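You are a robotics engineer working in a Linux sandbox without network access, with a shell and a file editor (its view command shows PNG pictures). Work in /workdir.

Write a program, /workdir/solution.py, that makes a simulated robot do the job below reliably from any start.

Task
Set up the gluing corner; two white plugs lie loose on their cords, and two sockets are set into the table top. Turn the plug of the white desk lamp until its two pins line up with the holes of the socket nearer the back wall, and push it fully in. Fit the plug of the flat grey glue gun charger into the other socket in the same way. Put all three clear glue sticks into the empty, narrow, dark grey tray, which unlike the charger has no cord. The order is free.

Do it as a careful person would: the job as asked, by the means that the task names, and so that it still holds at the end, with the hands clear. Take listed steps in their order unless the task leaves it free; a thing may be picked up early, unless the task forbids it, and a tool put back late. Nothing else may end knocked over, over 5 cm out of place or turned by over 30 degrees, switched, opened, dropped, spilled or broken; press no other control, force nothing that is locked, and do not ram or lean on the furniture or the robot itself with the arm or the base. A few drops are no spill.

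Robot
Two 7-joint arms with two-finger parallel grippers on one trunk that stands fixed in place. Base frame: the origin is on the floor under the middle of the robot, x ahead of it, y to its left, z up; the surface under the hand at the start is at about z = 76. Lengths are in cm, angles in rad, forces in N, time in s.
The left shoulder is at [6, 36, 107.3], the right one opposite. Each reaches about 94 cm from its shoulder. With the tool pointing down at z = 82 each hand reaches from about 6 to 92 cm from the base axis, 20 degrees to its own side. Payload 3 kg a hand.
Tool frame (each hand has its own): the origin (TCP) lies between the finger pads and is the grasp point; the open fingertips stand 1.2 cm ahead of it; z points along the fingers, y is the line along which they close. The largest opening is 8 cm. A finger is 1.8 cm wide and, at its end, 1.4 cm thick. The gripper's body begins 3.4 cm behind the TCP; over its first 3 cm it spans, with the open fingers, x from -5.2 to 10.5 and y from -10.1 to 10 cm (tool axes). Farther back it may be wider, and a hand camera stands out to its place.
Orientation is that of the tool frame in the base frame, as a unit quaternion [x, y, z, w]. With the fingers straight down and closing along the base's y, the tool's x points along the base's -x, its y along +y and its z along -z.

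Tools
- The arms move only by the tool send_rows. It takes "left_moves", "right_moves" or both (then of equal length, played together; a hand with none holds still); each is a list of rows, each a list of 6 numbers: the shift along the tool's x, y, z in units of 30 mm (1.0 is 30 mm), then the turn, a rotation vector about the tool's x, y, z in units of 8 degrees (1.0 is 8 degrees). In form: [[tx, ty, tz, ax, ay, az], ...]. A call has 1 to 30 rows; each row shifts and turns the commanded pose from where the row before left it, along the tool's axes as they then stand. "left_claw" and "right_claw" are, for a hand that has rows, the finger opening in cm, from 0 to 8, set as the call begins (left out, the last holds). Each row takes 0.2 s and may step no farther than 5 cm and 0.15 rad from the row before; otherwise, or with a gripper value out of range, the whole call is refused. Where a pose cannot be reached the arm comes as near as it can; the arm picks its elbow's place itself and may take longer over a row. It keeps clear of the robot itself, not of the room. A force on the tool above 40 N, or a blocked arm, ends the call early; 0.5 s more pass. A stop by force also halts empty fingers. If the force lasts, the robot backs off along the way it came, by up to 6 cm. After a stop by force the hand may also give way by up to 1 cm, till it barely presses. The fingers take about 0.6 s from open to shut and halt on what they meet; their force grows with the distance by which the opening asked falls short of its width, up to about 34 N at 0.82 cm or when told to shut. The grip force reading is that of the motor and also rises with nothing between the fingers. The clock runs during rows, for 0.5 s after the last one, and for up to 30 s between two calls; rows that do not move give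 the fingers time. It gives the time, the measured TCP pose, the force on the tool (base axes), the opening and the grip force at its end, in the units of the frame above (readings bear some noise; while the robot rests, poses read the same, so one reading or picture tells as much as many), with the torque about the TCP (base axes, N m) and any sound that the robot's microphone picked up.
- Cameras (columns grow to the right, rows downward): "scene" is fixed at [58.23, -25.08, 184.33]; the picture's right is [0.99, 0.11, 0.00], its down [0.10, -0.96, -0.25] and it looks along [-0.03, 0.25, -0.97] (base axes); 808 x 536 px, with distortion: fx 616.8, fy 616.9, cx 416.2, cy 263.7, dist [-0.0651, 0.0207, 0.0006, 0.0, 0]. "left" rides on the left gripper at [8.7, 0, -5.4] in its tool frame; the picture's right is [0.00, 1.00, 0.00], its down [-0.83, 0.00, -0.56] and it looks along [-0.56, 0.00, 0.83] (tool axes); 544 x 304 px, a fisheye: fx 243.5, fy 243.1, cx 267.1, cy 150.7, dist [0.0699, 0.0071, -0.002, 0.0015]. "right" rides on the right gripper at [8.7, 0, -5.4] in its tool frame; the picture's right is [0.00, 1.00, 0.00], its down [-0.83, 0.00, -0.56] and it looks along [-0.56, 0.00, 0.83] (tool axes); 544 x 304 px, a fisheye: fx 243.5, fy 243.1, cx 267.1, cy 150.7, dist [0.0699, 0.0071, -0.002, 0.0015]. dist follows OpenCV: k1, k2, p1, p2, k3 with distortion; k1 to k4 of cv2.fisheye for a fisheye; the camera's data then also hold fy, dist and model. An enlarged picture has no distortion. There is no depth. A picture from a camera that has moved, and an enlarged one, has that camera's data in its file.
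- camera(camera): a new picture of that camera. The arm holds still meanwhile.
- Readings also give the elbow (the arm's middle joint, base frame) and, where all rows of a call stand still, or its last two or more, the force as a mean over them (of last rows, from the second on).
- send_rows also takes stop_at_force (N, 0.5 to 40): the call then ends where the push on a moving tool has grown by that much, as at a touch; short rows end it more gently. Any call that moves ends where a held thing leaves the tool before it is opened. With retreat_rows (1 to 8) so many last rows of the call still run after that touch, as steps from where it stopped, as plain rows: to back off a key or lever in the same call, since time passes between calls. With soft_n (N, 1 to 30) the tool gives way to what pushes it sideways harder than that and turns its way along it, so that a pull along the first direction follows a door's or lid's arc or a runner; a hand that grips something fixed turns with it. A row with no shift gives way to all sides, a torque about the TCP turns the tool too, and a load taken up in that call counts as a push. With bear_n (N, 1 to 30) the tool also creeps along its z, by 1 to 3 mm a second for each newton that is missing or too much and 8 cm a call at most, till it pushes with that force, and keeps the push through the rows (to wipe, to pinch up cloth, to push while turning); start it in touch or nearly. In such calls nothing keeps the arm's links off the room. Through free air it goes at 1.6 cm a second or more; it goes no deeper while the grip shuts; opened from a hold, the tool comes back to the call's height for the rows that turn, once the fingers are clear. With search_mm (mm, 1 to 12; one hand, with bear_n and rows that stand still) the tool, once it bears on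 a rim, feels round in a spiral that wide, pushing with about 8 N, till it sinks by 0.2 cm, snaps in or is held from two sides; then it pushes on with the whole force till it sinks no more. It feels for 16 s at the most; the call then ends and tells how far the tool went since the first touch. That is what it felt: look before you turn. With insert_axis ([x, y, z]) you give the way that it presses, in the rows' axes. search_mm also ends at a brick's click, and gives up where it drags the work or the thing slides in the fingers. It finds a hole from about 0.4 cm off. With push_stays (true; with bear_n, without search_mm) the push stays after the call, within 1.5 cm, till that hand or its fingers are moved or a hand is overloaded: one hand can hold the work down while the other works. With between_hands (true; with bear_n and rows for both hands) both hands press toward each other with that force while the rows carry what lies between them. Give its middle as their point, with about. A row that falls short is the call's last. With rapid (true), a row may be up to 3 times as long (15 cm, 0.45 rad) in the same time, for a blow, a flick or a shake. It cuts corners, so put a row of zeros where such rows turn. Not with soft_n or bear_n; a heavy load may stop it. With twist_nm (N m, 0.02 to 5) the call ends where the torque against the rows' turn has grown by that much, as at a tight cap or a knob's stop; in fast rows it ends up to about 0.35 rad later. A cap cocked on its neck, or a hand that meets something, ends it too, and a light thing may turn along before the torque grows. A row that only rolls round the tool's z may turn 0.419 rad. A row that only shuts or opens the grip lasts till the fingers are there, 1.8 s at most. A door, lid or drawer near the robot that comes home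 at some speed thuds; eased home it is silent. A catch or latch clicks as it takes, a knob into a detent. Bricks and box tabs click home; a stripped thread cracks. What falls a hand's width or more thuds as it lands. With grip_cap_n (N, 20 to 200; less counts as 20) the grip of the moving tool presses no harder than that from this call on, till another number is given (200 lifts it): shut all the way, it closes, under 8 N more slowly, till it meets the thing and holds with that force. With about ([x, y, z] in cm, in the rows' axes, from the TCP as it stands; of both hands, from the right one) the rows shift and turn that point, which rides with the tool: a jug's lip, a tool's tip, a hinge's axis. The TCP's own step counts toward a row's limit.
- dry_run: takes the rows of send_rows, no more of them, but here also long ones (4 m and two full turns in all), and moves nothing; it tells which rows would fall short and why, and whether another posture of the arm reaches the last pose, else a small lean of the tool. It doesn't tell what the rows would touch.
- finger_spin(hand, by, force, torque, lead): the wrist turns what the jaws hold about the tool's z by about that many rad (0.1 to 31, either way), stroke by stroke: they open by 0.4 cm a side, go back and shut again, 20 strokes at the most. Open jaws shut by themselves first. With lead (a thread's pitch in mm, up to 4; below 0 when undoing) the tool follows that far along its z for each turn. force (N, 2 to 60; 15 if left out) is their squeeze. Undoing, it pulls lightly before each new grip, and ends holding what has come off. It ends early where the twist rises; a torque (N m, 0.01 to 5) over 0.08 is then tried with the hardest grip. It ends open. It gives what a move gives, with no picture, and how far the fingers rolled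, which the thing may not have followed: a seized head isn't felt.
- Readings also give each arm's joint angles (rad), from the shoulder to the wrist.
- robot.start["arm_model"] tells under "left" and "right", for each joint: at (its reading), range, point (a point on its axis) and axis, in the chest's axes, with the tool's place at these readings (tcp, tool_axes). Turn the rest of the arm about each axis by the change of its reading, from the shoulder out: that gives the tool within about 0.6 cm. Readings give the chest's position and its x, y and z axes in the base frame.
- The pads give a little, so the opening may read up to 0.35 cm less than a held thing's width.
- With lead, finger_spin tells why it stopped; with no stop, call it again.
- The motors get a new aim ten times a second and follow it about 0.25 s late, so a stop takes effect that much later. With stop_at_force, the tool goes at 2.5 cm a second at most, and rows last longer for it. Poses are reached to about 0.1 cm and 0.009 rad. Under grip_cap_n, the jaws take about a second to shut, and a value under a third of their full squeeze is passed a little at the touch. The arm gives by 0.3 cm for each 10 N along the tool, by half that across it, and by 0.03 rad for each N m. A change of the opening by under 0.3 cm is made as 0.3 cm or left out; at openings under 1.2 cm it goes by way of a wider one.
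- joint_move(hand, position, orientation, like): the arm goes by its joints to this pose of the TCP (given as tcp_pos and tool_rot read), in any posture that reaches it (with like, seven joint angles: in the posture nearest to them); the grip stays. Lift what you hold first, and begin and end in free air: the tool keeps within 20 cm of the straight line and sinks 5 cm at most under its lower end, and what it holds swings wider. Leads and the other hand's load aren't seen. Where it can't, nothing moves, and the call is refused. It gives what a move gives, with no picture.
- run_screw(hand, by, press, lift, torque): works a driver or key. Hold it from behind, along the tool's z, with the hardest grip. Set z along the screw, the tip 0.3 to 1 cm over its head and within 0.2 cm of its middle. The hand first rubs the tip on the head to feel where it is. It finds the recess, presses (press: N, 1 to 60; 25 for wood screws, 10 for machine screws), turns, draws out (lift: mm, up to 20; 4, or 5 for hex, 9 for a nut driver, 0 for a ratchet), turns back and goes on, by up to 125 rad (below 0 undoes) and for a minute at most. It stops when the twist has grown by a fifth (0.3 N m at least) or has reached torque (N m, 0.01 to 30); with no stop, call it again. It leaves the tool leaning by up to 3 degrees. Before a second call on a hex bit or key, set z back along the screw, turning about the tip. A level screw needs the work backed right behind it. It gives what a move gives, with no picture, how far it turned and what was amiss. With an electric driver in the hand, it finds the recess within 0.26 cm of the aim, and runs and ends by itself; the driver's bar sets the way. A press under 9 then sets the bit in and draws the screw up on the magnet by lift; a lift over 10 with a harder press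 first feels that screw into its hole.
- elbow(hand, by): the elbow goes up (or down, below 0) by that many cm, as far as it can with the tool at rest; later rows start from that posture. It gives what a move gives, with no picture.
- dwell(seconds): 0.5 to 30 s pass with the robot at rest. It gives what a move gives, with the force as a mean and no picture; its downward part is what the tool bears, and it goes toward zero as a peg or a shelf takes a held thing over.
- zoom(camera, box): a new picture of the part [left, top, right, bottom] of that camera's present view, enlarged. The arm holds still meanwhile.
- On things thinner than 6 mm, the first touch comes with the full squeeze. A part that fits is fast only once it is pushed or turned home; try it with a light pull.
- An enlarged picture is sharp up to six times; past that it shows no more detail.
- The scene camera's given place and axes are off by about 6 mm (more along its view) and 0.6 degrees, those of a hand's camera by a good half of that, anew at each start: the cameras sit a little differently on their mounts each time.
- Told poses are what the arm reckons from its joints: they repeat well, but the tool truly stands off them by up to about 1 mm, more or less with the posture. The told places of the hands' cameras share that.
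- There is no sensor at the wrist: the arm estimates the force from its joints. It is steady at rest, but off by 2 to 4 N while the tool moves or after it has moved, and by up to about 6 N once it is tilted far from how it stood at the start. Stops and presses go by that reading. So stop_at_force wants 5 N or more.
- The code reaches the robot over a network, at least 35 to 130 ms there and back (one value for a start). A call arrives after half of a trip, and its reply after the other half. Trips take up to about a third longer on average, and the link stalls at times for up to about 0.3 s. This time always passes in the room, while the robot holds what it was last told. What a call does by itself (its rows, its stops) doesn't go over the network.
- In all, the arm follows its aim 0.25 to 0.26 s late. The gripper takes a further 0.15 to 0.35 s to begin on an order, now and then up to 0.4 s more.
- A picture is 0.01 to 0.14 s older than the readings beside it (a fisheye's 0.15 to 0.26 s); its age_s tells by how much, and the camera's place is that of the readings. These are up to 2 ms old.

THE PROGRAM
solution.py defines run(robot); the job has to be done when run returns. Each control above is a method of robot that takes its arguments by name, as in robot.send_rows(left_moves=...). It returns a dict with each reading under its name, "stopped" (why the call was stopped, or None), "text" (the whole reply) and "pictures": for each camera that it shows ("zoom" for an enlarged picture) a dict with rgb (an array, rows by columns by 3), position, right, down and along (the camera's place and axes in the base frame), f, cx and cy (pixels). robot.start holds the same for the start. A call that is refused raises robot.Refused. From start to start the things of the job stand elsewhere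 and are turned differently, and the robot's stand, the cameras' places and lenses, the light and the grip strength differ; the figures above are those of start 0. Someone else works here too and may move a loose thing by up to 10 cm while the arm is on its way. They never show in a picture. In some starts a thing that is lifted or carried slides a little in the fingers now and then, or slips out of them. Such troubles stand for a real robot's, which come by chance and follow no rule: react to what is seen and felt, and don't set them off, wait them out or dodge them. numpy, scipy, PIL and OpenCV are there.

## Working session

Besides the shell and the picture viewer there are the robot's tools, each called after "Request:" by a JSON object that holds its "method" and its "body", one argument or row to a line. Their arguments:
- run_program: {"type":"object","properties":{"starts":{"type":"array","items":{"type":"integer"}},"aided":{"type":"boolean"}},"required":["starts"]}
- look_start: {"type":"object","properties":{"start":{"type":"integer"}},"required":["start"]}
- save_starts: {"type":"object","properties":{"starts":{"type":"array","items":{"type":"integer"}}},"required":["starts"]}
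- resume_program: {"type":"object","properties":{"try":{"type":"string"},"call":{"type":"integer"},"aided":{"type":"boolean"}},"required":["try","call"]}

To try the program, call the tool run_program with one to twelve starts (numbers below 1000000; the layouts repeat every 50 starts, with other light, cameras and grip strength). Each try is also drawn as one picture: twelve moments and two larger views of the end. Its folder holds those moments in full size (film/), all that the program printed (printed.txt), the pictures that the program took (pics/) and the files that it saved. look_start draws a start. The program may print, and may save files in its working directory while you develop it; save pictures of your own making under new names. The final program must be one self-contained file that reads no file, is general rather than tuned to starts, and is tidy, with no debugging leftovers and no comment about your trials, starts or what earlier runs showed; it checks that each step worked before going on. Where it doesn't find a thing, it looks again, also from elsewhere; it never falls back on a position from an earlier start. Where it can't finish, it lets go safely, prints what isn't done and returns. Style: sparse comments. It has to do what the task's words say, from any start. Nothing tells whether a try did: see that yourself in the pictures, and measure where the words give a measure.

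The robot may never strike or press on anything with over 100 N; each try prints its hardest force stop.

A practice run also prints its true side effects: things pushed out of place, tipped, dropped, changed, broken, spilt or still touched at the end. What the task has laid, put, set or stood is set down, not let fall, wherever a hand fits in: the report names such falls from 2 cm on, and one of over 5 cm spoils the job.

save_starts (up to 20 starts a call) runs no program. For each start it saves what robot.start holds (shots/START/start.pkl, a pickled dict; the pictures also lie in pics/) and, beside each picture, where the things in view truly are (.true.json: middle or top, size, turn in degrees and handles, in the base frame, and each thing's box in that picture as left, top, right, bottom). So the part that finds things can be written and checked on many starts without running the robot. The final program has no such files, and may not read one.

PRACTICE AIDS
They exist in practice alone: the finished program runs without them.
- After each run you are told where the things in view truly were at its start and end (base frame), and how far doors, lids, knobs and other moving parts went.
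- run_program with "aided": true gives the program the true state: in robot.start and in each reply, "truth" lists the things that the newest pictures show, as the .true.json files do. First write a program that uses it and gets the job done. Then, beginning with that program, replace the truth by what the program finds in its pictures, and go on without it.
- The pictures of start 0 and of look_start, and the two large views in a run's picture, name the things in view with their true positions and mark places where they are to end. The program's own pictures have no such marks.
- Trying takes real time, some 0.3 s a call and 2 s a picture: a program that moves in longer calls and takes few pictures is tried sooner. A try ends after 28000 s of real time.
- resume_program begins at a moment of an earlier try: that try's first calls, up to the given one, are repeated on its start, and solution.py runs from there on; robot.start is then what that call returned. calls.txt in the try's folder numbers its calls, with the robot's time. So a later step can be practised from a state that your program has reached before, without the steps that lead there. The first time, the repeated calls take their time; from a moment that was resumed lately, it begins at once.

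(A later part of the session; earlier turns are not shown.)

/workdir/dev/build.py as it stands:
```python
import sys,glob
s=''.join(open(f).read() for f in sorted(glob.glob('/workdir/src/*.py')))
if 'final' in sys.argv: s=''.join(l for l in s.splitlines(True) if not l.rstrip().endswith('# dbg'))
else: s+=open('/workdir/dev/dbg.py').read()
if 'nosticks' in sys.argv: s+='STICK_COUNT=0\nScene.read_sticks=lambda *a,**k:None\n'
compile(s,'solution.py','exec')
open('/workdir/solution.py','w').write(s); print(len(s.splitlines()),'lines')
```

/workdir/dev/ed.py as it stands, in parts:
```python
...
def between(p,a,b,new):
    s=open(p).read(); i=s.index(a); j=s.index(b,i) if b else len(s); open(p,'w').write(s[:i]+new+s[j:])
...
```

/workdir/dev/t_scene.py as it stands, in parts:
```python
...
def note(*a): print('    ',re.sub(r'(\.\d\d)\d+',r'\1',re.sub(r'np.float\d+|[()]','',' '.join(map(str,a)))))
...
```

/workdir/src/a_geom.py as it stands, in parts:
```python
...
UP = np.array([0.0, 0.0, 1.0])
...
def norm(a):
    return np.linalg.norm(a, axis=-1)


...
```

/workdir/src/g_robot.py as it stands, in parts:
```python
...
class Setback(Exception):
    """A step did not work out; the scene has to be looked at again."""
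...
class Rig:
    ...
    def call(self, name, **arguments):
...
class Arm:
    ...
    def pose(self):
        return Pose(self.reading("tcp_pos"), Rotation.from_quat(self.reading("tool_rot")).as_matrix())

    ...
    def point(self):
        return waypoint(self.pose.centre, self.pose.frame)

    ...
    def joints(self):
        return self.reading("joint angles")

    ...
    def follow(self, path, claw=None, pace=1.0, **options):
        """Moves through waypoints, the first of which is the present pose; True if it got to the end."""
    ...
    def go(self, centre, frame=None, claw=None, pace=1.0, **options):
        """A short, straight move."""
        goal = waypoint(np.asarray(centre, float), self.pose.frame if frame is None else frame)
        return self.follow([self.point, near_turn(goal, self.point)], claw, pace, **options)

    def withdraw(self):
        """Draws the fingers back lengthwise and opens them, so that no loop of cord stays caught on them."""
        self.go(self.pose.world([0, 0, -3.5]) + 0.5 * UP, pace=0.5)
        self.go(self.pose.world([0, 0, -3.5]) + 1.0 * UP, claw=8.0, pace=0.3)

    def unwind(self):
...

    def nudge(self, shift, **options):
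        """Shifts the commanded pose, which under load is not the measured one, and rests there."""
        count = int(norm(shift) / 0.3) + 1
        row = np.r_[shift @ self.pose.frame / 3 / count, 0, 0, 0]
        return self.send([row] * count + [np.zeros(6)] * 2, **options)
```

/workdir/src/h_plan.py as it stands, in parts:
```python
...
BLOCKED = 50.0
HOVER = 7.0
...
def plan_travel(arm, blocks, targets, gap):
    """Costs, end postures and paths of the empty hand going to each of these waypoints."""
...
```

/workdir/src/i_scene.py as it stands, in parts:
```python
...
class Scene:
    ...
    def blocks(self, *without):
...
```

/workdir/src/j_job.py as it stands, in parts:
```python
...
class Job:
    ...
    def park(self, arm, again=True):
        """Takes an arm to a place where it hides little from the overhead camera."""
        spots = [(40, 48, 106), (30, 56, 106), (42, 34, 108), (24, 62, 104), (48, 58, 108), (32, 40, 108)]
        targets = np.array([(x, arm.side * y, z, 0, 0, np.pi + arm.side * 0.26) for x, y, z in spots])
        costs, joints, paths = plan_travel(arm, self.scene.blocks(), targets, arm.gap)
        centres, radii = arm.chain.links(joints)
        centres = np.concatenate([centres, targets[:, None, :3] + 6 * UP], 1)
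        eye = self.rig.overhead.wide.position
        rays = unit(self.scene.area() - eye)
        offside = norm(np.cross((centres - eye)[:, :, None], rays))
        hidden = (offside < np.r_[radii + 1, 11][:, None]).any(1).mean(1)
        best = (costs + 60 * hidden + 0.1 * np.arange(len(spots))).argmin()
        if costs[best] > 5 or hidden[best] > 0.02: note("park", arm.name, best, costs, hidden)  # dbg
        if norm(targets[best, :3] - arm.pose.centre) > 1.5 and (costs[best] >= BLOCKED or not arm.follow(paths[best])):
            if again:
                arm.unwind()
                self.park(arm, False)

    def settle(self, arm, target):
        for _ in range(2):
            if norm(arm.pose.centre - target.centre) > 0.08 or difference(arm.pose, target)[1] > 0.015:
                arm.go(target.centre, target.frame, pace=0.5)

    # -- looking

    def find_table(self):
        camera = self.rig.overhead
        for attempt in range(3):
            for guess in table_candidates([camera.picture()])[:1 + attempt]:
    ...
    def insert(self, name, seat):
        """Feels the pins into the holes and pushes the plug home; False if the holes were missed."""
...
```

View /workdir/runs/060_start618/film.png

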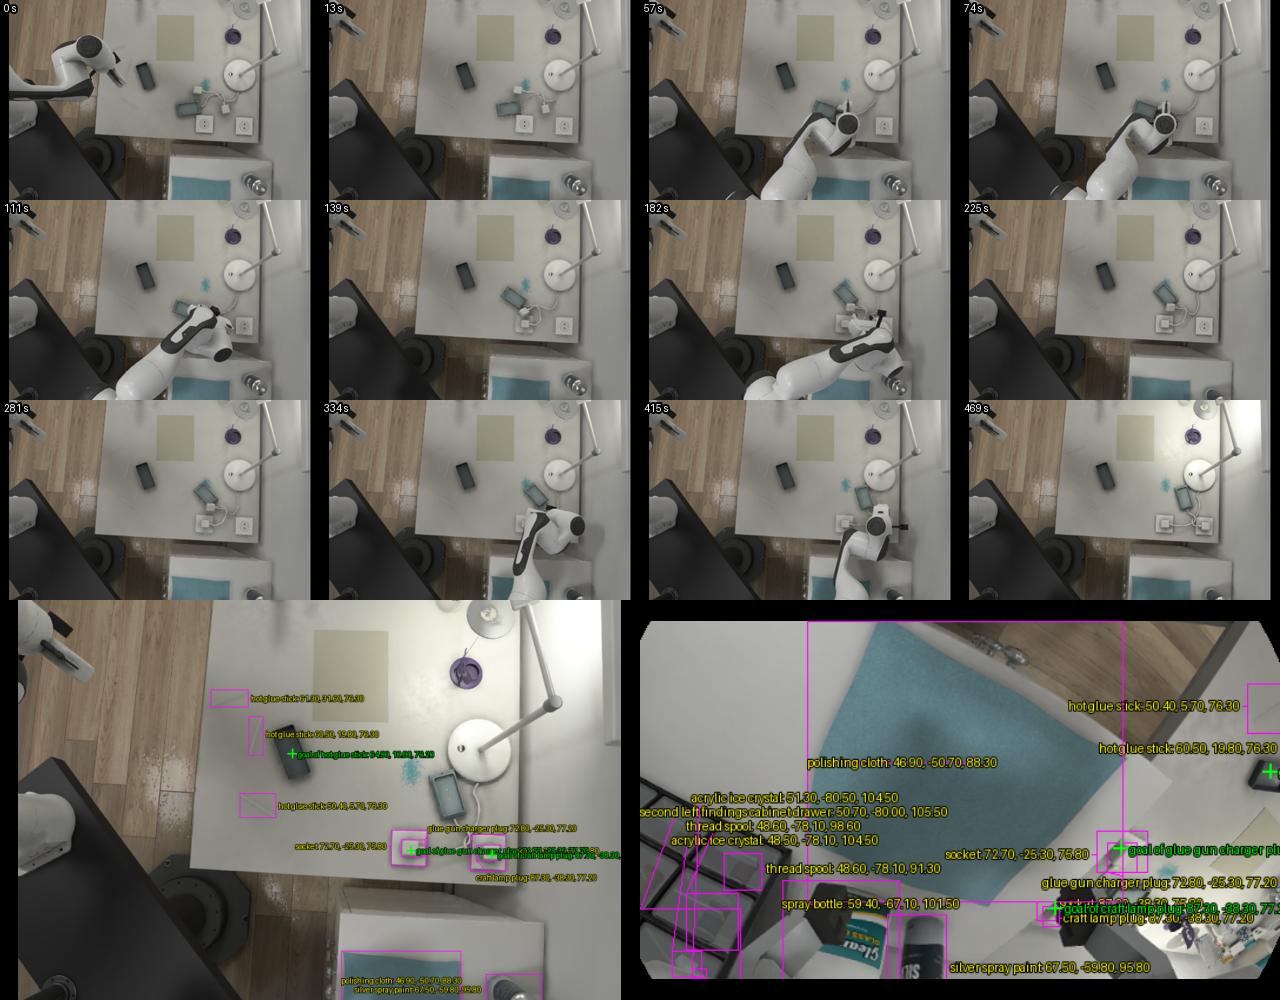

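```bash
cd /workdir && python3 - <<'E'
import sys; sys.path.insert(0,'dev'); from ed import *
between(G,"    def withdraw(self):","    def nudge(self","""    def withdraw(self):
        self.go(self.pose.centre + 3 * UP, pace=0.5)
        self.go(self.pose.centre + (HOVER - 3) * UP, claw=8.0, pace=0.3)

""")
sub(J,"""        if norm(targets[best, :3] - arm.pose.centre) > 1.5 and (costs[best] >= BLOCKED or not arm.follow(paths[best])):
            if again:
                arm.unwind()
                self.park(arm, False)
""","""        if norm(targets[best, :3] - arm.pose.centre) > 1.5 and (costs[best] >= BLOCKED or not arm.follow(paths[best])):
            if again:
                self.unwind(arm)
                self.park(arm, False)

    def unwind(self, arm):
        \"\"\"Takes an arm back to its first posture: the hand by the freest way, and then the joints.\"\"\"
        targets = np.array([[*arm.first["position"][:2], 104, *share * arm.point[3:5], arm.point[5] + turn]
                            for share in (0, 0.5, 1) for turn in (0, -1, 1, -2, 2)])
        costs, _, paths = plan_travel(arm, self.scene.blocks(), targets, 8.0)
        note("unwind", costs)  # dbg
        if not arm.follow(paths[costs.argmin()], 8.0, 0.5) and self.rig.state["stopped"]:
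            raise Setback("the arm is caught on something")
        self.rig.call("joint_move", hand=arm.name, **arm.first)
""")
sub(J,"                        arm.unwind()","                        self.unwind(arm)")
E
python3 dev/build.py; grep -v "sticks\|boxes\|lamps\|TRUTH\|push\|gap" runs/053_start616/log.txt | sed -n '/STEP lamp/,$p' | cut -c1-140 | head -24; echo; grep -v "sticks\|boxes\|lamps\|TRUTH\|push\|gap" runs/060_start605/log.txt | sed -n '/STEP lamp/,$p' | cut -c1-140 | head -28;  echo; grep -v "sticks\|boxes\|lamps\|TRUTH\|push\|gap" runs/060_start620/log.txt | sed -n '/STEP lamp/,$p' | cut -c1-140 | head -12
```

```text
2719 lines
[65 96s] STEP lamp
[65 96s] ending 171 24.32 24.32 [-9.63 6.71] [0.00 0.00]
[65 96s] ending -9 37.56 37.56 [-9.63 6.71] [0.00 0.00]
[65 96s] ending 351 31.62 31.62 [-9.63 6.71] [0.00 0.00]
[65 96s] plan right 6.77 grasp [0.00 0.00 0.70] 0.00 skew 0.00 goal [-6.39 0.00 1.99] turn 170.60
[65 96s] travel right [84.18 -13.27 86.59] 0.52
[67 122s] plug seen [-0.05 -0.00 -0.08] 0.52 22.63
[67 122s] plan right 6.16 grasp [0.00 0.00 0.70] 0.00 skew 0.00 goal [-6.39 0.00 1.99] turn 171.09
[71 128s] held [-0.05 -0.05 0.65] was [-0.02 0.01 0.71] [-0.80 0.78 0.16] 0.53
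[73 130s] held [-0.06 -0.03 0.65] was [-0.05 -0.05 0.65] [0.15 -1.61 -0.22] 0.51
[73 130s] carry cost 5.81 0.27 turn 171.12
[73 130s] pivot tilt 28.65 via [nan nan] [0.00 0.00]
[76 141s] held [-0.05 -0.08 0.68] was [-0.06 -0.03 0.65] [-0.05 0.17 0.82] 0.48
[78 146s] pivoted [-14.25 17.08 5.93] [-0.50 0.99 0.32] lean [29.48 21.68] rel [0.77 -35.32 -0.54]
[81 148s] held [-0.63 -0.06 0.94] was [-0.44 -0.09 0.52] [-1.76 4.88 -0.67] 0.41
[81 148s] carry cost 0.24 0.07 turn -0.05
[81 148s] seat tilt 0.00 via [nan nan] [0.00 0.00]
[83 150s] socket seen [0.04 0.07 0.00] -0.05 0.80
[84 150s] held [-0.59 -0.09 0.88] was [-0.63 -0.06 0.94] [-0.24 3.95 -0.12] 0.49
[86 153s] held [-0.59 -0.05 0.88] was [-0.59 -0.09 0.88] [0.25 2.73 -0.13] 0.46
[90 158s]    stopped: stopped in row 6 (right hand): the force on the tool changed by as much as was asked; the commanded pose now l
[90 158s] touch 0.16 [-0.82 1.07 1.18]
[91 161s]    stopped: stopped in row 2 (right hand): it sank and bears again, or is held from two sides; the commanded pose is now t
[91 161s]    text: the right tool went since the first touch: [-0.04, 0.02, -0.96]

[74 136s] STEP lamp
[74 136s] ending -169 21.67 21.67 [-4.02 1.83] [0.00 0.00]
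[74 136s] ending 191 39.02 39.02 [-4.02 1.83] [0.00 0.00]
[74 136s] ending 11 26.10 26.10 [-4.02 1.83] [0.00 0.00]
[74 136s] plan right 33.97 grasp [0.54 0.84 0.40] 0.00 skew 0.00 goal [-8.22 0.66 1.85] turn 0.00
[74 136s] travel right [86.53 -13.39 86.47] 0.62
[76 160s] plug seen [-0.30 0.06 0.10] 0.54 23.08
[76 160s] plan right 32.81 grasp [0.00 0.00 0.40] 0.00 skew 0.00 goal [-8.52 0.74 1.96] turn 0.00
[80 170s] carry cost 32.20 0.02 turn -0.00
[82 172s] let go 5.17
[93 181s] plugs (((-20.00 0.00) 1.00 -29.20 100.00 21.50 18.50) ((-9.00 2.00) 0.98 13.30 -12.20 21.50 5.50))
[93 181s] STEP lamp
[93 181s] ending -162 15.81 15.81 [-4.28 0.82] [0.00 0.00]
[93 181s] ending 18 24.76 24.76 [-4.28 0.82] [0.00 0.00]
[93 181s] plan right 20.77 grasp [-0.00 -1.10 0.42] 0.00 skew 0.00 goal [-6.39 0.00 1.99] turn 18.23
[93 181s] travel right [84.50 -14.56 85.81] 0.61
[95 205s] plug seen [-0.36 -0.02 -0.00] 0.48 27.73
[95 205s] plan right 20.19 grasp [-0.00 -1.10 0.42] 0.00 skew 0.00 goal [-6.39 0.00 1.99] turn 19.25
[99 212s] held [1.20 0.01 0.47] was [1.13 0.00 0.42] [1.85 1.66 0.63] 0.49
[101 215s] held [0.36 -0.01 2.04] was [1.20 0.01 0.47] [-0.67 -0.79 0.78] 0.39
[101 215s] carry cost 20.74 0.06 turn 17.69
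[101 215s] pivot tilt 28.65 via [nan nan] [0.00 0.00]
[103 218s] held [0.29 0.03 2.03] was [0.36 -0.01 2.04] [-0.37 -1.22 -0.67] 0.46
[105 223s] pivoted [-6.81 1.09 5.60] [-0.07 -0.03 0.37] lean [27.93 33.68] rel [-0.53 -47.73 -0.96]
[108 225s] held [-1.37 0.04 2.23] was [-1.31 0.06 1.57] [-0.79 -10.40 -0.49] 0.41
[108 225s] SETBACK the thing cannot be carried there in this grasp
[110 228s] let go 3.51
[121 238s] plugs (((-20.00 0.00) 1.00 -29.20 100.00 21.50 18.50) ((-7.00 1.00) 0.88 8.60 -13.00 20.50 5.00))

[78 128s] STEP lamp
[78 128s] ending 67 26.86 26.86 [-3.83 1.60] [0.00 0.00]
[78 128s] plan right 6.50 grasp [-0.00 -0.60 0.55] 45.00 skew 11.00 goal [0.00 0.00 1.20] turn 66.81
[78 128s] travel right [86.73 -20.31 86.60] 0.61
[80 152s] plug seen [-0.06 0.18 0.48] 0.50 17.74
[80 152s] plan right 6.15 grasp [-0.00 -0.60 0.55] 45.00 skew 11.00 goal [0.00 0.00 1.20] turn 66.62
[84 158s] held [0.08 -0.01 1.16] was [-0.03 -0.02 0.80] [-0.49 9.24 0.09] 0.38
[86 160s] held [-0.34 -0.00 1.41] was [0.08 -0.01 1.16] [0.99 -3.39 -0.37] 0.42
[86 160s] carry cost 1.29 0.25 turn 55.13
[86 160s] seat tilt 0.00 via [nan nan] [0.00 0.00]
[87 165s] elbow [[-0.20 1.13 0.45 1.19 -1.17 0.33 -2.26] [0.19 1.05 -0.08 1.29 -0.22 0.12 -2.77]] 0.26 0.12
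[88 166s]    text: right hand out of reach, approached as far as the arm can: row 1
```

```bash
cd /workdir; ls; cp -r src dev/src_bak_060; wc -l src/*.py; cat src/j_job.py
```

```text
dev
pics
runs
shots
solution.py
src
start0
    89 src/a_geom.py
    97 src/b_kin.py
   118 src/c_cam.py
   170 src/d_fit.py
   422 src/e_find.py
   138 src/f_cord.py
   214 src/g_robot.py
   314 src/h_plan.py
   377 src/i_scene.py
   730 src/j_job.py
  2669 total
# ---------------------------------------------------------------- the job

AT_EDGE = np.array([-5.0, 0, -0.55])
LOOKOUTS = [(-62, 8), (-62, 40), (-38, 40), (-38, 8), (-14, 10)]
STICK_COUNT = 3
EASY_REACH = 79.0


def difference(a, b):
    return norm(a.centre - b.centre), norm(rotvec(a.frame.T @ b.frame))


def roll_of(plug):
    """How far a plug is rolled about its cord."""
    return np.arctan2(-plug.frame[2, 0], plug.frame[2, 2])


def righted(plug, most=None):
    """The plug rolled back toward upright, by default only if its roll is too small to be measured."""
    roll = roll_of(plug)
    most = max(0.3 - abs(roll), 0) if most is None else most
    return Pose(plug.centre, plug.frame @ rot([0, -np.clip(roll, -most, most), 0]), plug.score)


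class Load:
    """A thing in a hand: its pose in the tool frame, and where it was picked up."""

    def __init__(self, plan, held, blocks):
        self.arm, self.handling, self.held, self.blocks = plan.arm, plan.handling, held, blocks
        self.origin, self.left_at, self.wrist = self.pose, None, self.arm.joints[6]

    @property
    def pose(self):
        return self.arm.pose.carrying(self.held)

    def tool_at(self, pose):
        return pose.carrying(self.held.inverse())

    def lift(self):
        if not self.arm.go(self.arm.pose.centre + 2.5 * UP, pace=0.3, stop_at_force=30):
            raise Setback("the thing is stuck")

    def route(self, goals):
        goal, path = plan_carry(self.arm, self.blocks, self.handling, self.held.inverse(), goals)
        if not goal:
            raise Setback("the thing cannot be carried there in this grasp")
        return goal, path

    def carry(self, path, height, shift=(0, 0, 0)):
        """Follows a planned path, but ends above its goal, and shifted if there is room for that."""
        arm, paths = self.arm, np.array([path, path])
        paths[:, -1, :3] += height * UP + np.outer([1, 0], shift)
        paths[:, -2, :2], paths[:, -2, 2] = paths[:, -1, :2], paths[:, -2:, 2].max(1)
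        (cost,), _ = play(arm.chain, arm.joints[None], paths[:1], self.blocks, arm.gap)
        if not arm.follow(paths[int(cost >= BLOCKED)], pace=0.6):
            slipped = "left the tool" in str(arm.rig.state["stopped"])
            raise Slip("the thing slipped out") if slipped else Setback("the thing was held back")


class Job:
    def __init__(self, robot):
        self.rig = Rig(robot)
        self.scene = self.load = None
        self.stowed, self.failures, self.fetches = 0, collections.Counter(), collections.Counter()
        self.handlings = {name: copy.deepcopy(PLUG) for name in PLUGS}

    # -- getting about

    def travel(self, arm, target, claw=None, without=()):
        gap = arm.gap if claw is None else claw
        costs, _, paths = plan_travel(arm, self.scene.blocks(*without), waypoint(target.centre, target.frame)[None], gap)
        note("travel", arm.name, target.centre, costs[0])  # dbg
        if costs[0] >= BLOCKED:
            raise Setback("there is no clear way for the arm")
        if not arm.follow(paths[0], claw):
            raise Setback("the arm met something on its way")

    def park(self, arm, again=True):
        """Takes an arm to a place where it hides little from the overhead camera."""
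        spots = [(40, 48, 106), (30, 56, 106), (42, 34, 108), (24, 62, 104), (48, 58, 108), (32, 40, 108)]
        targets = np.array([(x, arm.side * y, z, 0, 0, np.pi + arm.side * 0.26) for x, y, z in spots])
        costs, joints, paths = plan_travel(arm, self.scene.blocks(), targets, arm.gap)
        centres, radii = arm.chain.links(joints)
        centres = np.concatenate([centres, targets[:, None, :3] + 6 * UP], 1)
        eye = self.rig.overhead.wide.position
        rays = unit(self.scene.area() - eye)
        offside = norm(np.cross((centres - eye)[:, :, None], rays))
        hidden = (offside < np.r_[radii + 1, 11][:, None]).any(1).mean(1)
        best = (costs + 60 * hidden + 0.1 * np.arange(len(spots))).argmin()
        if costs[best] > 5 or hidden[best] > 0.02: note("park", arm.name, best, costs, hidden)  # dbg
        if norm(targets[best, :3] - arm.pose.centre) > 1.5 and (costs[best] >= BLOCKED or not arm.follow(paths[best])):
            if again:
                self.unwind(arm)
                self.park(arm, False)

    def unwind(self, arm):
        """Takes an arm back to its first posture: the hand by the freest way, and then the joints."""
        targets = np.array([[*arm.first["position"][:2], 104, *share * arm.point[3:5], arm.point[5] + turn]
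                            for share in (0, 0.5, 1) for turn in (0, -1, 1, -2, 2)])
        costs, _, paths = plan_travel(arm, self.scene.blocks(), targets, 8.0)
        note("unwind", costs)  # dbg
        if not arm.follow(paths[costs.argmin()], 8.0, 0.5) and self.rig.state["stopped"]:
            raise Setback("the arm is caught on something")
        self.rig.call("joint_move", hand=arm.name, **arm.first)

    def settle(self, arm, target):
        for _ in range(2):
            if norm(arm.pose.centre - target.centre) > 0.08 or difference(arm.pose, target)[1] > 0.015:
                arm.go(target.centre, target.frame, pace=0.5)

    # -- looking

    def find_table(self):
        camera = self.rig.overhead
        for attempt in range(3):
            for guess in table_candidates([camera.picture()])[:1 + attempt]:
                view = camera.zoom(guess.world([-SOCKET_SPACING / 2, 0, 0]), 17)
                far, near = (fit_socket(view, socket, 1.2) for socket in Scene(guess).sockets.values())
                note("table", guess.score, far.score, near.score)  # dbg
                if min(far.score, near.score) > 0.25 and far.score + near.score > 0.85:
                    self.scene = Scene(Pose(far.centre, yawed(bearing(far.centre - near.centre))))
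                    return
            for arm in self.rig.arms:
                arm.go([38 - 4 * attempt, arm.side * (46 + 8 * attempt), 108])
        raise Setback("the sockets cannot be seen")

    def measure_sockets(self):
        """Places the sockets by the hand camera, and corrects the overhead camera by them."""
        arm, scene = self.rig.arms[0], self.scene
        middle = scene.table.world([-SOCKET_SPACING / 2, 0, 0])
        out = bearing(middle - arm.chain.shoulder)
        self.travel(arm, Pose(middle - 9 * heading(out) + 18 * UP, tool_frame(out + np.pi, -0.35)), 6.0)
        arm.camera.calibrate()
        found = [fit_socket(arm.camera.zoom(socket.centre, 8), socket, 3.0) for socket in scene.sockets.values()]
        note("sockets", [s.score for s in found])  # dbg
        check("socket", found[0].centre), check("socket", found[1].centre)  # dbg
        if min(socket.score for socket in found) < 0.3:
            return
        camera = self.rig.overhead
        seen = camera.present().project([socket.centre for socket in scene.sockets.values()])
        foot = np.r_[arm.camera.present().position[:2], PLATE_Z]
        real = np.array([socket.centre - foot for socket in found])
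        real = foot + real * SOCKET_SPACING / norm(real[0] - real[1])
        check("socket", real[0]), check("socket", real[1])  # dbg
        scale = np.array([0.6, 0.6, 1.0, 0.01, 0.01, 0.01])

        def misfit(x):
            view = camera.wide.corrected(*np.split(x * scale, 2))
            return np.r_[(view.project(real) - seen).ravel() * view.pixel(middle) / 0.1, x]

        camera.shift, camera.turn = np.split(optimize.least_squares(misfit, np.zeros(6)).x * scale, 2)
        frame = yawed(bearing(real[0] - real[1]))
        scene.place(Pose(real.mean(0) + frame[:, 0] * SOCKET_SPACING / 2, frame))
        scene.read_lamp([arm.camera.picture()])

    def survey(self):
        for arm in self.rig.arms:
            self.park(arm)
        camera = self.rig.overhead
        views = Survey(camera, camera.tiles(self.scene.area(), 0.08))
        self.scene.read_lamp(views)
        self.scene.read_light(views[0])
        self.scene.read_boxes(views)
        self.scene.read_plugs(views)
        for name, plug in self.scene.plugs.items(): check(name + " plug", plug.world([0, 0, -0.95]), plug.frame)  # dbg
        self.scene.read_sticks(views, 0.8 * (self.stowed >= STICK_COUNT))
        dump("survey", views=list(views), scene=self.scene)  # dbg
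        return views

    def missing(self):
        """The readers for what is still needed but has not been seen."""
        scene = self.scene
        if len(scene.plugs) < len(PLUGS):
            yield scene.read_plugs
        if self.stowed < STICK_COUNT and not scene.tray:
            yield scene.read_boxes
        if self.stowed < STICK_COUNT and not scene.sticks:
            yield functools.partial(scene.read_sticks, least=0)

    def search(self, lookout):
        """Looks for what is missing with the nearer hand's camera, above the fingers in its picture."""
        spot, area = self.scene.table.world([*lookout, 0]), self.scene.area()
        arm, other = sorted(self.rig.arms, key=lambda arm: norm(spot - arm.chain.shoulder))
        out = bearing(spot - arm.chain.shoulder)
        self.park(other)
        self.travel(arm, Pose(spot - 6 * heading(out) + 26 * UP, tool_frame(out + np.pi)), 6.0)
        arm.camera.calibrate()
        views = Survey(arm.camera, arm.camera.tiles(area[norm(area - spot) < 18], 0.08))
        views[0].size = views[0].size * [1, 0.7]
        for read in self.missing():
            read(views)
        note("searched", lookout, list(self.missing()) == [])  # dbg
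        dump("search", views=list(views), scene=self.scene)  # dbg

    def look_at_plug(self, arm, plug):
        arm.camera.calibrate()
        view = arm.camera.zoom(plug.centre, 6)
        dump("plug", view=view, plug=plug, scene=self.scene)  # dbg
        found = fit_plug(view, plug.centre, 1.6, self.scene, plug.yaw)
        note("plug seen", found.centre - plug.centre, found.score, np.degrees(found.tilt))  # dbg
        check("plug", found.world([0, 0, -0.95]), found.frame)  # dbg
        if found.score < 0.28:
            self.scene.mirages.append(plug.centre)
            raise Setback("the plug is not where it was")
        return righted(found)

    def inspect(self, plug):
        """Looks at a plug from the side."""
        arm = self.rig.arms[0]
        out = (plug.centre - arm.chain.shoulder) * [1, 1, 0]
        back = unit(out) * max(norm(out) - EASY_REACH + 6, 6)
        self.travel(arm, Pose(plug.centre - back + 12 * UP, tool_frame(bearing(-out), -0.2)), 6.0)
        return self.look_at_plug(arm, plug)

    def look_at_held_plug(self, felt=None):
        arm, held = self.load.arm, self.load.held
        note("gap", arm.gap)  # dbg
        if not -0.5 < arm.gap - 2 * PLUG_HALF[np.abs(held.frame[1]).argmax()] < 0.3:
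            raise Setback("the plug is not squarely in the fingers")
        view = arm.camera.zoom(self.load.pose.centre, 3.8)
        floor = float(self.scene.floor(self.load.pose.centre)) + 0.1
        dump("held", view=view, tool=arm.pose, held=held, floor=floor, gap=arm.gap, felt=felt)  # dbg
        self.load.held = fit_held_plug(view, arm.pose, held, floor, felt)
        note("held", self.load.held.centre, "was", held.centre, np.degrees(rotvec(self.load.held.frame @ held.frame.T)), self.load.held.score)  # dbg
        check("plug", self.load.pose.world([0, 0, -0.95]), self.load.pose.frame)  # dbg

    def look_at_stick(self, arm, stick):
        arm.camera.calibrate()
        views = Survey(None, [arm.camera.zoom(stick.centre, 10)])
        dump("stick", view=views[0], stick=stick, scene=self.scene)  # dbg
        top = TopView(views, stick.centre, 0.0, (-11, 11), (-11, 11), 0.1)
        found = [other for other in self.scene.sticks_in(top, views, 3, [stick]) if segment_gap(other, stick) < 2]
        if not found:
            self.scene.mirages.append(stick.centre)
            raise Setback("the glue stick is not where it was")
        along = found[0].local(stick.centre)[0]
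        if 0.7 < abs(along) < 2:
            found[0].centre = found[0].world([along / 2, 0, 0])
        check("stick", found[0].centre, found[0].frame)  # dbg
        return found[0]

    # -- handling

    def take(self, thing, choose, look, without=()):
        """Goes over a thing, looks at it again and grasps it; returns the plan, if there is one."""
        for looks in range(3):
            plan = choose(thing)
            if plan is None:
                return None
            arm, tool = plan.arm, thing.carrying(plan.grasp)
            tool.frame = yawed(plan.skew) @ tool.frame
            note("plan", arm.name, plan.cost, "grasp", plan.grasp.centre, np.degrees(np.arcsin(plan.grasp.frame[2, 0])), "skew", np.degrees(plan.skew), "goal", self.scene.table.local(plan.goal.centre), "turn", np.degrees(plan.goal.turn))  # dbg
            shift, turn = difference(arm.pose, tool.raised(HOVER))
            if looks and shift < 3 and turn < 0.5:
                break
            for other in self.rig.arms:
                if other is not arm and other.pose.centre[2] < TABLE_Z + 27:
                    self.park(other)
            self.travel(arm, tool.raised(HOVER), max(plan.handling.opening, 5.8), without)
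            if looks < 2:
                thing = look(arm, thing)
        arm.go(tool.centre + 3 * UP, tool.frame, plan.handling.opening, pace=0.5)
        reached = arm.go(tool.centre, tool.frame, pace=0.4, stop_at_force=12)
        if not reached and arm.pose.centre[2] > tool.centre[2] + 0.5:
            raise Setback("the fingers came down on something")
        arm.grip(0)
        self.load = Load(plan, arm.pose.inverse().carrying(tool.carrying(plan.grasp.inverse())),
                         self.scene.blocks(*without))
        return plan

    def let_go(self):
        load, self.load = self.load, None
        load.left_at = load.pose
        note("let go", load.arm.gap)  # dbg
        load.arm.grip(np.clip(load.arm.gap * 1.25, load.handling.release, 8.0))
        load.arm.withdraw()

    def set_down(self, goals):
        """Leaves the thing in hand on the table, at the best of some places."""
        _, path = self.load.route(goals)
        self.load.carry(path, 2.5)
        self.load.arm.go(path[-1, :3], pace=0.3, stop_at_force=10)
        self.let_go()

    def put_back(self, goals=()):
        """Sets down what the hand holds, where it was picked up or at one of these places near there."""
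        load, arm = self.load, self.load.arm
        arm.grip(0)
        if arm.gap < 0.25:
            return
        home = min(goals_at(load.pose, load.origin), key=lambda goal: abs(arm.joints[6] - load.wrist - goal.turn))
        least = min((goal.cost for goal in goals), default=0)
< truncated lines 313-465 >
...ot (plan and plan.goal.ending)
        if not plan:
            return self.draw_nearer(name, blocks)
        try:
            if plan.goal.ending:
                plan.grasp.score += 2
                self.plug_in(name, endings)
            else:
                load.lift()
                self.set_down([plan.goal])
        except Setback:
            if self.load and norm((load.origin.centre - load.arm.chain.shoulder)[:2]) > EASY_REACH + 5:
                self.put_back(self.handier_goals(load.arm, blocks, name, endings, load.origin))
            raise
        finally:
            scene.moved(name, load.pose if self.load else load.left_at)

    def plug_in(self, name, endings):
        arm, load, socket = self.load.arm, self.load, self.scene.sockets[name]
        self.look_at_held_plug()
        if norm(load.held.centre) > 2.2:
            raise Setback("the fingers hold the plug too near its edge")
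        load.lift()
        self.look_at_held_plug()
        for _ in range(6):
            goal, path = load.route(self.plug_goals(endings, load.pose))
            seat = goal.ending.seat
            endings = [Ending(seat, 0.0, seat, 0.0, DIRECT)]
            note("pivot" if goal.facing.any() else "seat", "tilt", np.degrees(goal.tilt), "via", self.scene.table.local(goal.via[:3])[:2], goal.via[2:])  # dbg
            if goal.facing.any():
                self.pivot(socket, goal, path)
            elif self.align(socket, goal, path) and self.insert(name, seat):
                return
            else:
                arm.go(arm.pose.centre + 3 * UP, pace=0.3)
                self.look_at_held_plug()
        raise Setback("the pins do not find the holes")

    def pivot(self, socket, goal, path):
        """Turns the plug in the fingers: the plate's edge holds its pins back while the hand moves over them."""
        load, arm = self.load, self.load.arm
        load.carry(path, 2)
        self.look_at_held_plug()
        grasp, seat = load.held.inverse(), goal.ending.seat
        frames, costs = lean_costs(arm, load.blocks, seat.world([grasp.centre]), goal.facing)
        beyond = rot(0.25 * socket.frame[:, 1])
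        shares = np.r_[0, np.linspace(0, 1, 7)][:, None]
        tools, plugs = (rot(shares * rotvec(beyond @ end @ start.T)) @ start
                        for start, end in ((arm.pose.frame, frames[costs.argmin()]), (load.pose.frame, seat.frame)))
        pins = socket.world(AT_EDGE + np.outer([0, 0.7, 0.85, 0.95, 0.95, 0.95, 0.95, 0.95], [1, 0, 0]))
        path = np.concatenate([[arm.point], waypoint(pins + plugs @ (grasp.centre - PIN_ENDS), tools)])
        path[:, 5] = np.unwrap(path[:, 5])
        arm.follow(path, pace=0.3)
        arm.nudge(np.zeros(3)); note("pivoted", arm.force, arm.pose.centre - path[-1, :3], "lean", np.degrees(np.arcsin(tools[[0, -1], 2, 0])), "rel", np.degrees(rotvec(tools[-1].T @ plugs[-1] @ load.held.frame.T)))  # dbg
        likely = tools[-1].T @ plugs[-1]
        load.held = Pose(-likely @ grasp.centre, likely)
        arm.go(arm.pose.centre - 1.0 * socket.frame[:, 0], pace=0.3)
        arm.go(arm.pose.centre + 3 * UP, pace=0.3)
        self.look_at_held_plug(Pose(socket.world(AT_EDGE - [0.1, 0, 0]), socket.frame))

    def align(self, socket, goal, path):
        """Brings the pins just over the holes, as the hand camera sees both; False if the plug slipped too far."""
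        load, arm = self.load, self.load.arm
        planned = load.tool_at(goal)
        lens = planned.world(arm.camera.place) - goal.centre
        ahead, lift = unit(planned.frame[:, 0] * [1, 1, 0]), 5.0
        shadow = max(dot(lens, ahead) + (2 - dot(lens, ahead)) * (lens[2] + lift + 1.2) / (lens[2] + z) for z in (-1.2, 1.2))
        load.carry(path, lift, -ahead * np.clip(shadow + 2.7, 0, 5))
        if planned.frame[2, 2] > -0.85 and room_for_elbow(arm, load.blocks, planned):
            self.rig.call("elbow", hand=arm.name, by=20)
        view = arm.camera.zoom(socket.centre, 5.5)
        dump("socket", view=view, socket=socket)  # dbg
        found = fit_socket(view, socket, 0.8)
        note("socket seen", found.centre - socket.centre, np.degrees(rotvec(found.frame @ socket.frame.T))[2], found.score)  # dbg
        check("socket", found.centre)  # dbg
        goal.ending.seat.centre = (found if found.score > 0.3 else socket).world(SEATED)
        for height in (1.5, 0.5):
            self.look_at_held_plug()
            target = load.tool_at(goal)
            if norm(rotvec(target.frame.T @ planned.frame)) > 0.14:
                return False
            target.frame = rot(rotvec(target.frame @ planned.frame.T) * [0.5, 0.5, 1]) @ planned.frame
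            pins = goal.ending.seat.world(PIN_ENDS) + (PIN_LENGTH + height) * UP
            target.centre = pins - target.frame @ load.held.world(PIN_ENDS)
            arm.go(target.centre, target.frame, pace=0.4)
        self.settle(arm, target)
        return True

    def push(self, arm, rest, limit, line=UP):
        """Pushes down a line up to a force, giving way across it, and eases off again; True if something snapped in."""
        aim, give, side, snapped = arm.pose.centre[2], 1 / 60, np.zeros(3), False
        for _ in range(14):
            push = arm.force - rest
            if push[2] > (22 if snapped else limit):
                break
            before, side = side, push - line * push[2] / line[2]
            give *= 0.4 if dot(side, before) < -16 else 1
            step = np.clip((36 - push[2]) / 30, 0.1, 0.4)
            reply = arm.nudge(np.clip(give * side, -0.2, 0.2) - step * UP)
            aim, snapped = aim - step, snapped or "snap" in reply["text"]
            note("push", arm.pose.centre[2], arm.force - rest, snapped)  # dbg
            if reply["stopped"]:
                return snapped
        arm.nudge((arm.pose.centre[2] - aim) * UP)
        note("eased", arm.pose.centre[2], arm.force - rest)  # dbg
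        return snapped

    def insert(self, name, seat):
        """Feels the pins into the holes and pushes the plug home; False if the holes were missed."""
        scene, load, arm = self.scene, self.load, self.load.arm
        depth = lambda: seat.centre[2] + PIN_LENGTH - load.pose.centre[2]
        arm.nudge(np.zeros(3))
        rest = arm.force
        heard = arm.nudge(-1.6 * UP, stop_at_force=10)["text"]
        note("touch", depth(), arm.force - rest)  # dbg
        if depth() < -0.6:
            raise Setback("something lies on the socket")
        if depth() < 0.45:
            heard += arm.send(np.zeros((2, 6)), bear_n=12, search_mm=5, insert_axis=(-UP @ arm.pose.frame).tolist())["text"]
            note("search", depth(), arm.force - rest)  # dbg
        straight = abs(load.held.inverse().centre[1]) < 0.9
        snapped = self.push(arm, rest, 0 if depth() < 0.35 else 33 if straight else 14) or "snap" in heard
        self.look_at_held_plug()
        reached = depth()
        note("end", reached, arm.force - rest, snapped)  # dbg
        if not snapped and reached < 0.5:
            return False
        self.let_go()
        if (not snapped or reached < PIN_LENGTH - 0.22) and not self.press(arm, name, seat, snapped):
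            scene.moved(name, seat)
            self.free_cord(name, seat)
            if not self.press(arm, name, seat, snapped):
                raise Setback("the plug does not go fully in")
        scene.homes[name] = seat
        return True

    def press(self, arm, name, seat, snapped):
        """Pushes a plug that stands in its holes home with the shut fingertips; True if it got there."""
        top = seat.world(SEATED)
        tool, tip = plan_press(arm, self.scene.blocks(name + " plug"), top)
        if not tool:
            raise Setback("the top of the plug is out of reach")
        note("press lean", np.degrees(tool.tilt) - 180)  # dbg
        self.travel(arm, tool.raised(4), 0.0)
        self.settle(arm, tool.raised(PIN_LENGTH + 0.3))
        arm.nudge(np.zeros(3))
        rest = arm.force
        heard = arm.nudge(-(PIN_LENGTH + 0.3) * UP, stop_at_force=10)["text"]
        note("press touch", arm.pose.world(tip) - top, arm.force - rest)  # dbg
        snapped = self.push(arm, rest, 33, arm.pose.world(tip) - self.scene.sockets[name].centre + 0.5 * UP) or snapped or "snap" in heard
        felt = arm.pose.world(tip)[2] - top[2]
        note("pressed", arm.pose.world(tip) - top, snapped)  # dbg
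        arm.go(arm.pose.centre + 2 * UP, pace=0.5)
        arm.go(arm.pose.centre + 5 * UP, claw=PLUG.opening, pace=0.5)
        seen = fit_plugged(arm.camera.zoom(top, 5), self.scene.sockets[name])
        note("press seen", seen.centre - seat.centre, seen.score); check("plug", seen.world([0, 0, -0.95]), seen.frame)  # dbg
        low, high = sorted([felt, seen.centre[2] - seat.centre[2]])
        return seen.score > 0.25 and (low < 0.25 if snapped else low < 0.12 and high < 0.4)

    # -- glue sticks

    def tray_goals(self, stick):
        tray = self.scene.tray
        local = [0, (-0.7, 0.7, 0)[self.stowed % 3], -0.3 + 0.75 * (self.stowed > 0)]
        return [goal for turn in (0, np.pi) for goal in goals_at(stick, Pose(tray.world(local), tray.frame @ yawed(turn)))]

    def staging_goals(self, blocks, stick):
        """Bare places toward the tray, for a stick that cannot be brought into it in one grasp."""
        scene, goals = self.scene, []
        for far, way, turn in itertools.product((7, 13, 22), np.arange(8) * np.pi / 4, (-0.6, 0, 0.6)):
            pose = Pose(stick.centre + far * heading(way), yawed(turn) @ stick.frame)
            line = pose.world(np.outer([-5, 0, 5], [1, 0, 0]))
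            if scene.bare(line).all() and all(scene.vacant(blocks, point, 5.0) for point in line):
                goals.append(Goal(pose, 0.3 * norm(pose.centre - scene.tray.centre), turn))
        return goals

    def plan_stick(self, stick):
        scene, arms, goals = self.scene, self.rig.arms, self.tray_goals(stick)
        blocks, tray = scene.blocks("tray"), [Block(scene.tray, -TRAY_HALF, TRAY_HALF)]
        for staging in (False, True):
            goals = self.staging_goals(blocks + tray, stick) if staging else goals
            for handling, skews in ((STICK, [0]), (STICK_NARROW, [0]), (STICK_ASKEW, [-20, 20, -40, 40])):
                plan = goals and plan_move(arms, blocks, handling, stick, goals, np.radians(skews), container=tray)
                if plan:
                    return plan
        plan = plan_move(arms, blocks, STICK_NARROW, stick, self.tray_goals(stick))
        scene.mirages += [stick.centre] * (plan is None)
        return plan

    def stow(self, stick):
        scene = self.scene
        plan = self.take(stick, self.plan_stick, self.look_at_stick, ("tray",))
        if not plan:
            raise Setback("no grasp was found")
        arm, load = plan.arm, self.load
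        if not 0.25 < arm.gap < 1.0:
            raise Setback("the glue stick is not in the fingers")
        if flat_gap(scene.tray, TRAY_HALF, plan.goal.centre) > 0:
            return self.set_down([plan.goal])
        load.held.centre[1] = 0
        goal, path = load.route(self.tray_goals(load.pose))
        load.carry(path, 3.5)
        view = arm.camera.zoom(scene.tray.centre, 11)
        dump("tray", view=view, tray=scene.tray, tool=arm.pose, held=load.held, scene=scene)  # dbg
        view.size[1] = min(view.size[1], view.project(arm.pose.world(PALM_EDGE))[1])
        tray = fit_tray(view, scene.tray, (4, 2))
        note("tray", tray.centre - scene.tray.centre, tray.score, arm.gap)  # dbg
        check("tray", tray.centre, tray.frame)  # dbg
        check("stick", load.pose.centre, load.pose.frame)  # dbg
        if tray.score < 0.5 or norm(tray.centre - scene.tray.centre) > 1.5:
            scene.tray = None
            raise Setback("the tray is not where it was")
        target = load.tool_at(tray.carrying(scene.tray.inverse().carrying(goal)))
        scene.tray = tray
        self.settle(arm, target.raised(2.5))
        arm.go(target.centre, target.frame, pace=0.3, stop_at_force=10)
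        self.let_go()
        dump("stowed", view=arm.camera.zoom(scene.tray.centre, 9), tray=tray, tool=arm.pose)  # dbg
        self.stowed += 1

    def stow_sticks(self):
        for stick in self.scene.sticks[:max(STICK_COUNT - self.stowed, 1)]:
            self.stow(stick)
            self.failures["sticks"] = 0

    # -- the whole job

    def hindrance(self, name):
        """How much the other plug, its cord and the charger are in this one's way."""
        scene, plug, socket = self.scene, self.scene.plugs[name], self.scene.sockets[name]
        if scene.seated(OTHER[name]):
            return 0.0
        crowded = scene.cord_gap(OTHER[name], np.array([socket.centre, plug.centre])) < 3.5
        covered = name == "lamp" and scene.charger_gap(np.array([socket.centre, *scene.cords[name]])) < 1
        return crowded @ [0.8, 0.3] + covered + 0.04 * scene.tangled(name) * norm(plug.centre - socket.centre)

    def steps(self):
        """What can be done next, each with its rank and name."""
        scene, steps = self.scene, []
        if scene.sticks and scene.tray and self.stowed < STICK_COUNT + 2:
            steps.append((0.0, "sticks", self.stow_sticks))
        for k, name in enumerate(PLUGS):
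            if name in scene.plugs and not scene.seated(name):
                steps.append((0.1 + 0.1 * k + self.hindrance(name), name, functools.partial(self.connect, name)))
        return [(rank + 0.6 * self.failures[name], name, act) for rank, name, act in steps if self.failures[name] < 6]

    def next_step(self):
        self.survey()
        for lookout in LOOKOUTS:
            if not self.steps() and any(self.missing()):
                with contextlib.suppress(Setback):
                    self.search(lookout)
        return min(self.steps(), default=None)

    def undone(self):
        left = [f"the {name}'s plug is not in its socket" for name in PLUGS
                if not (self.scene and self.scene.seated(name))]
        return left + ["not all glue sticks are in the tray"] * (self.stowed < STICK_COUNT)

    def work(self):
        self.find_table()
        self.measure_sockets()
        for _, name, act in itertools.islice(iter(self.next_step, None), 24):
            note("STEP", name)  # dbg
            try:
                act()
            except Setback as setback:
                print(f"Setback ({name}): {setback}")
                note("SETBACK", setback)  # dbg
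                self.failures[name] += setback.weight
                self.recover()
                if 3 <= self.failures[name] < 4:
                    for arm in self.rig.arms:
                        self.unwind(arm)
        dump("final", view=self.rig.overhead.zoom(self.scene.table.world([-20, 10, 0]), 26))  # dbg


def run(robot):
    job = Job(robot)
    try:
        job.work()
    except Setback as setback:
        print("Giving up:", setback)
        job.recover()
    for line in job.undone():
        print("Not done:", line)
```

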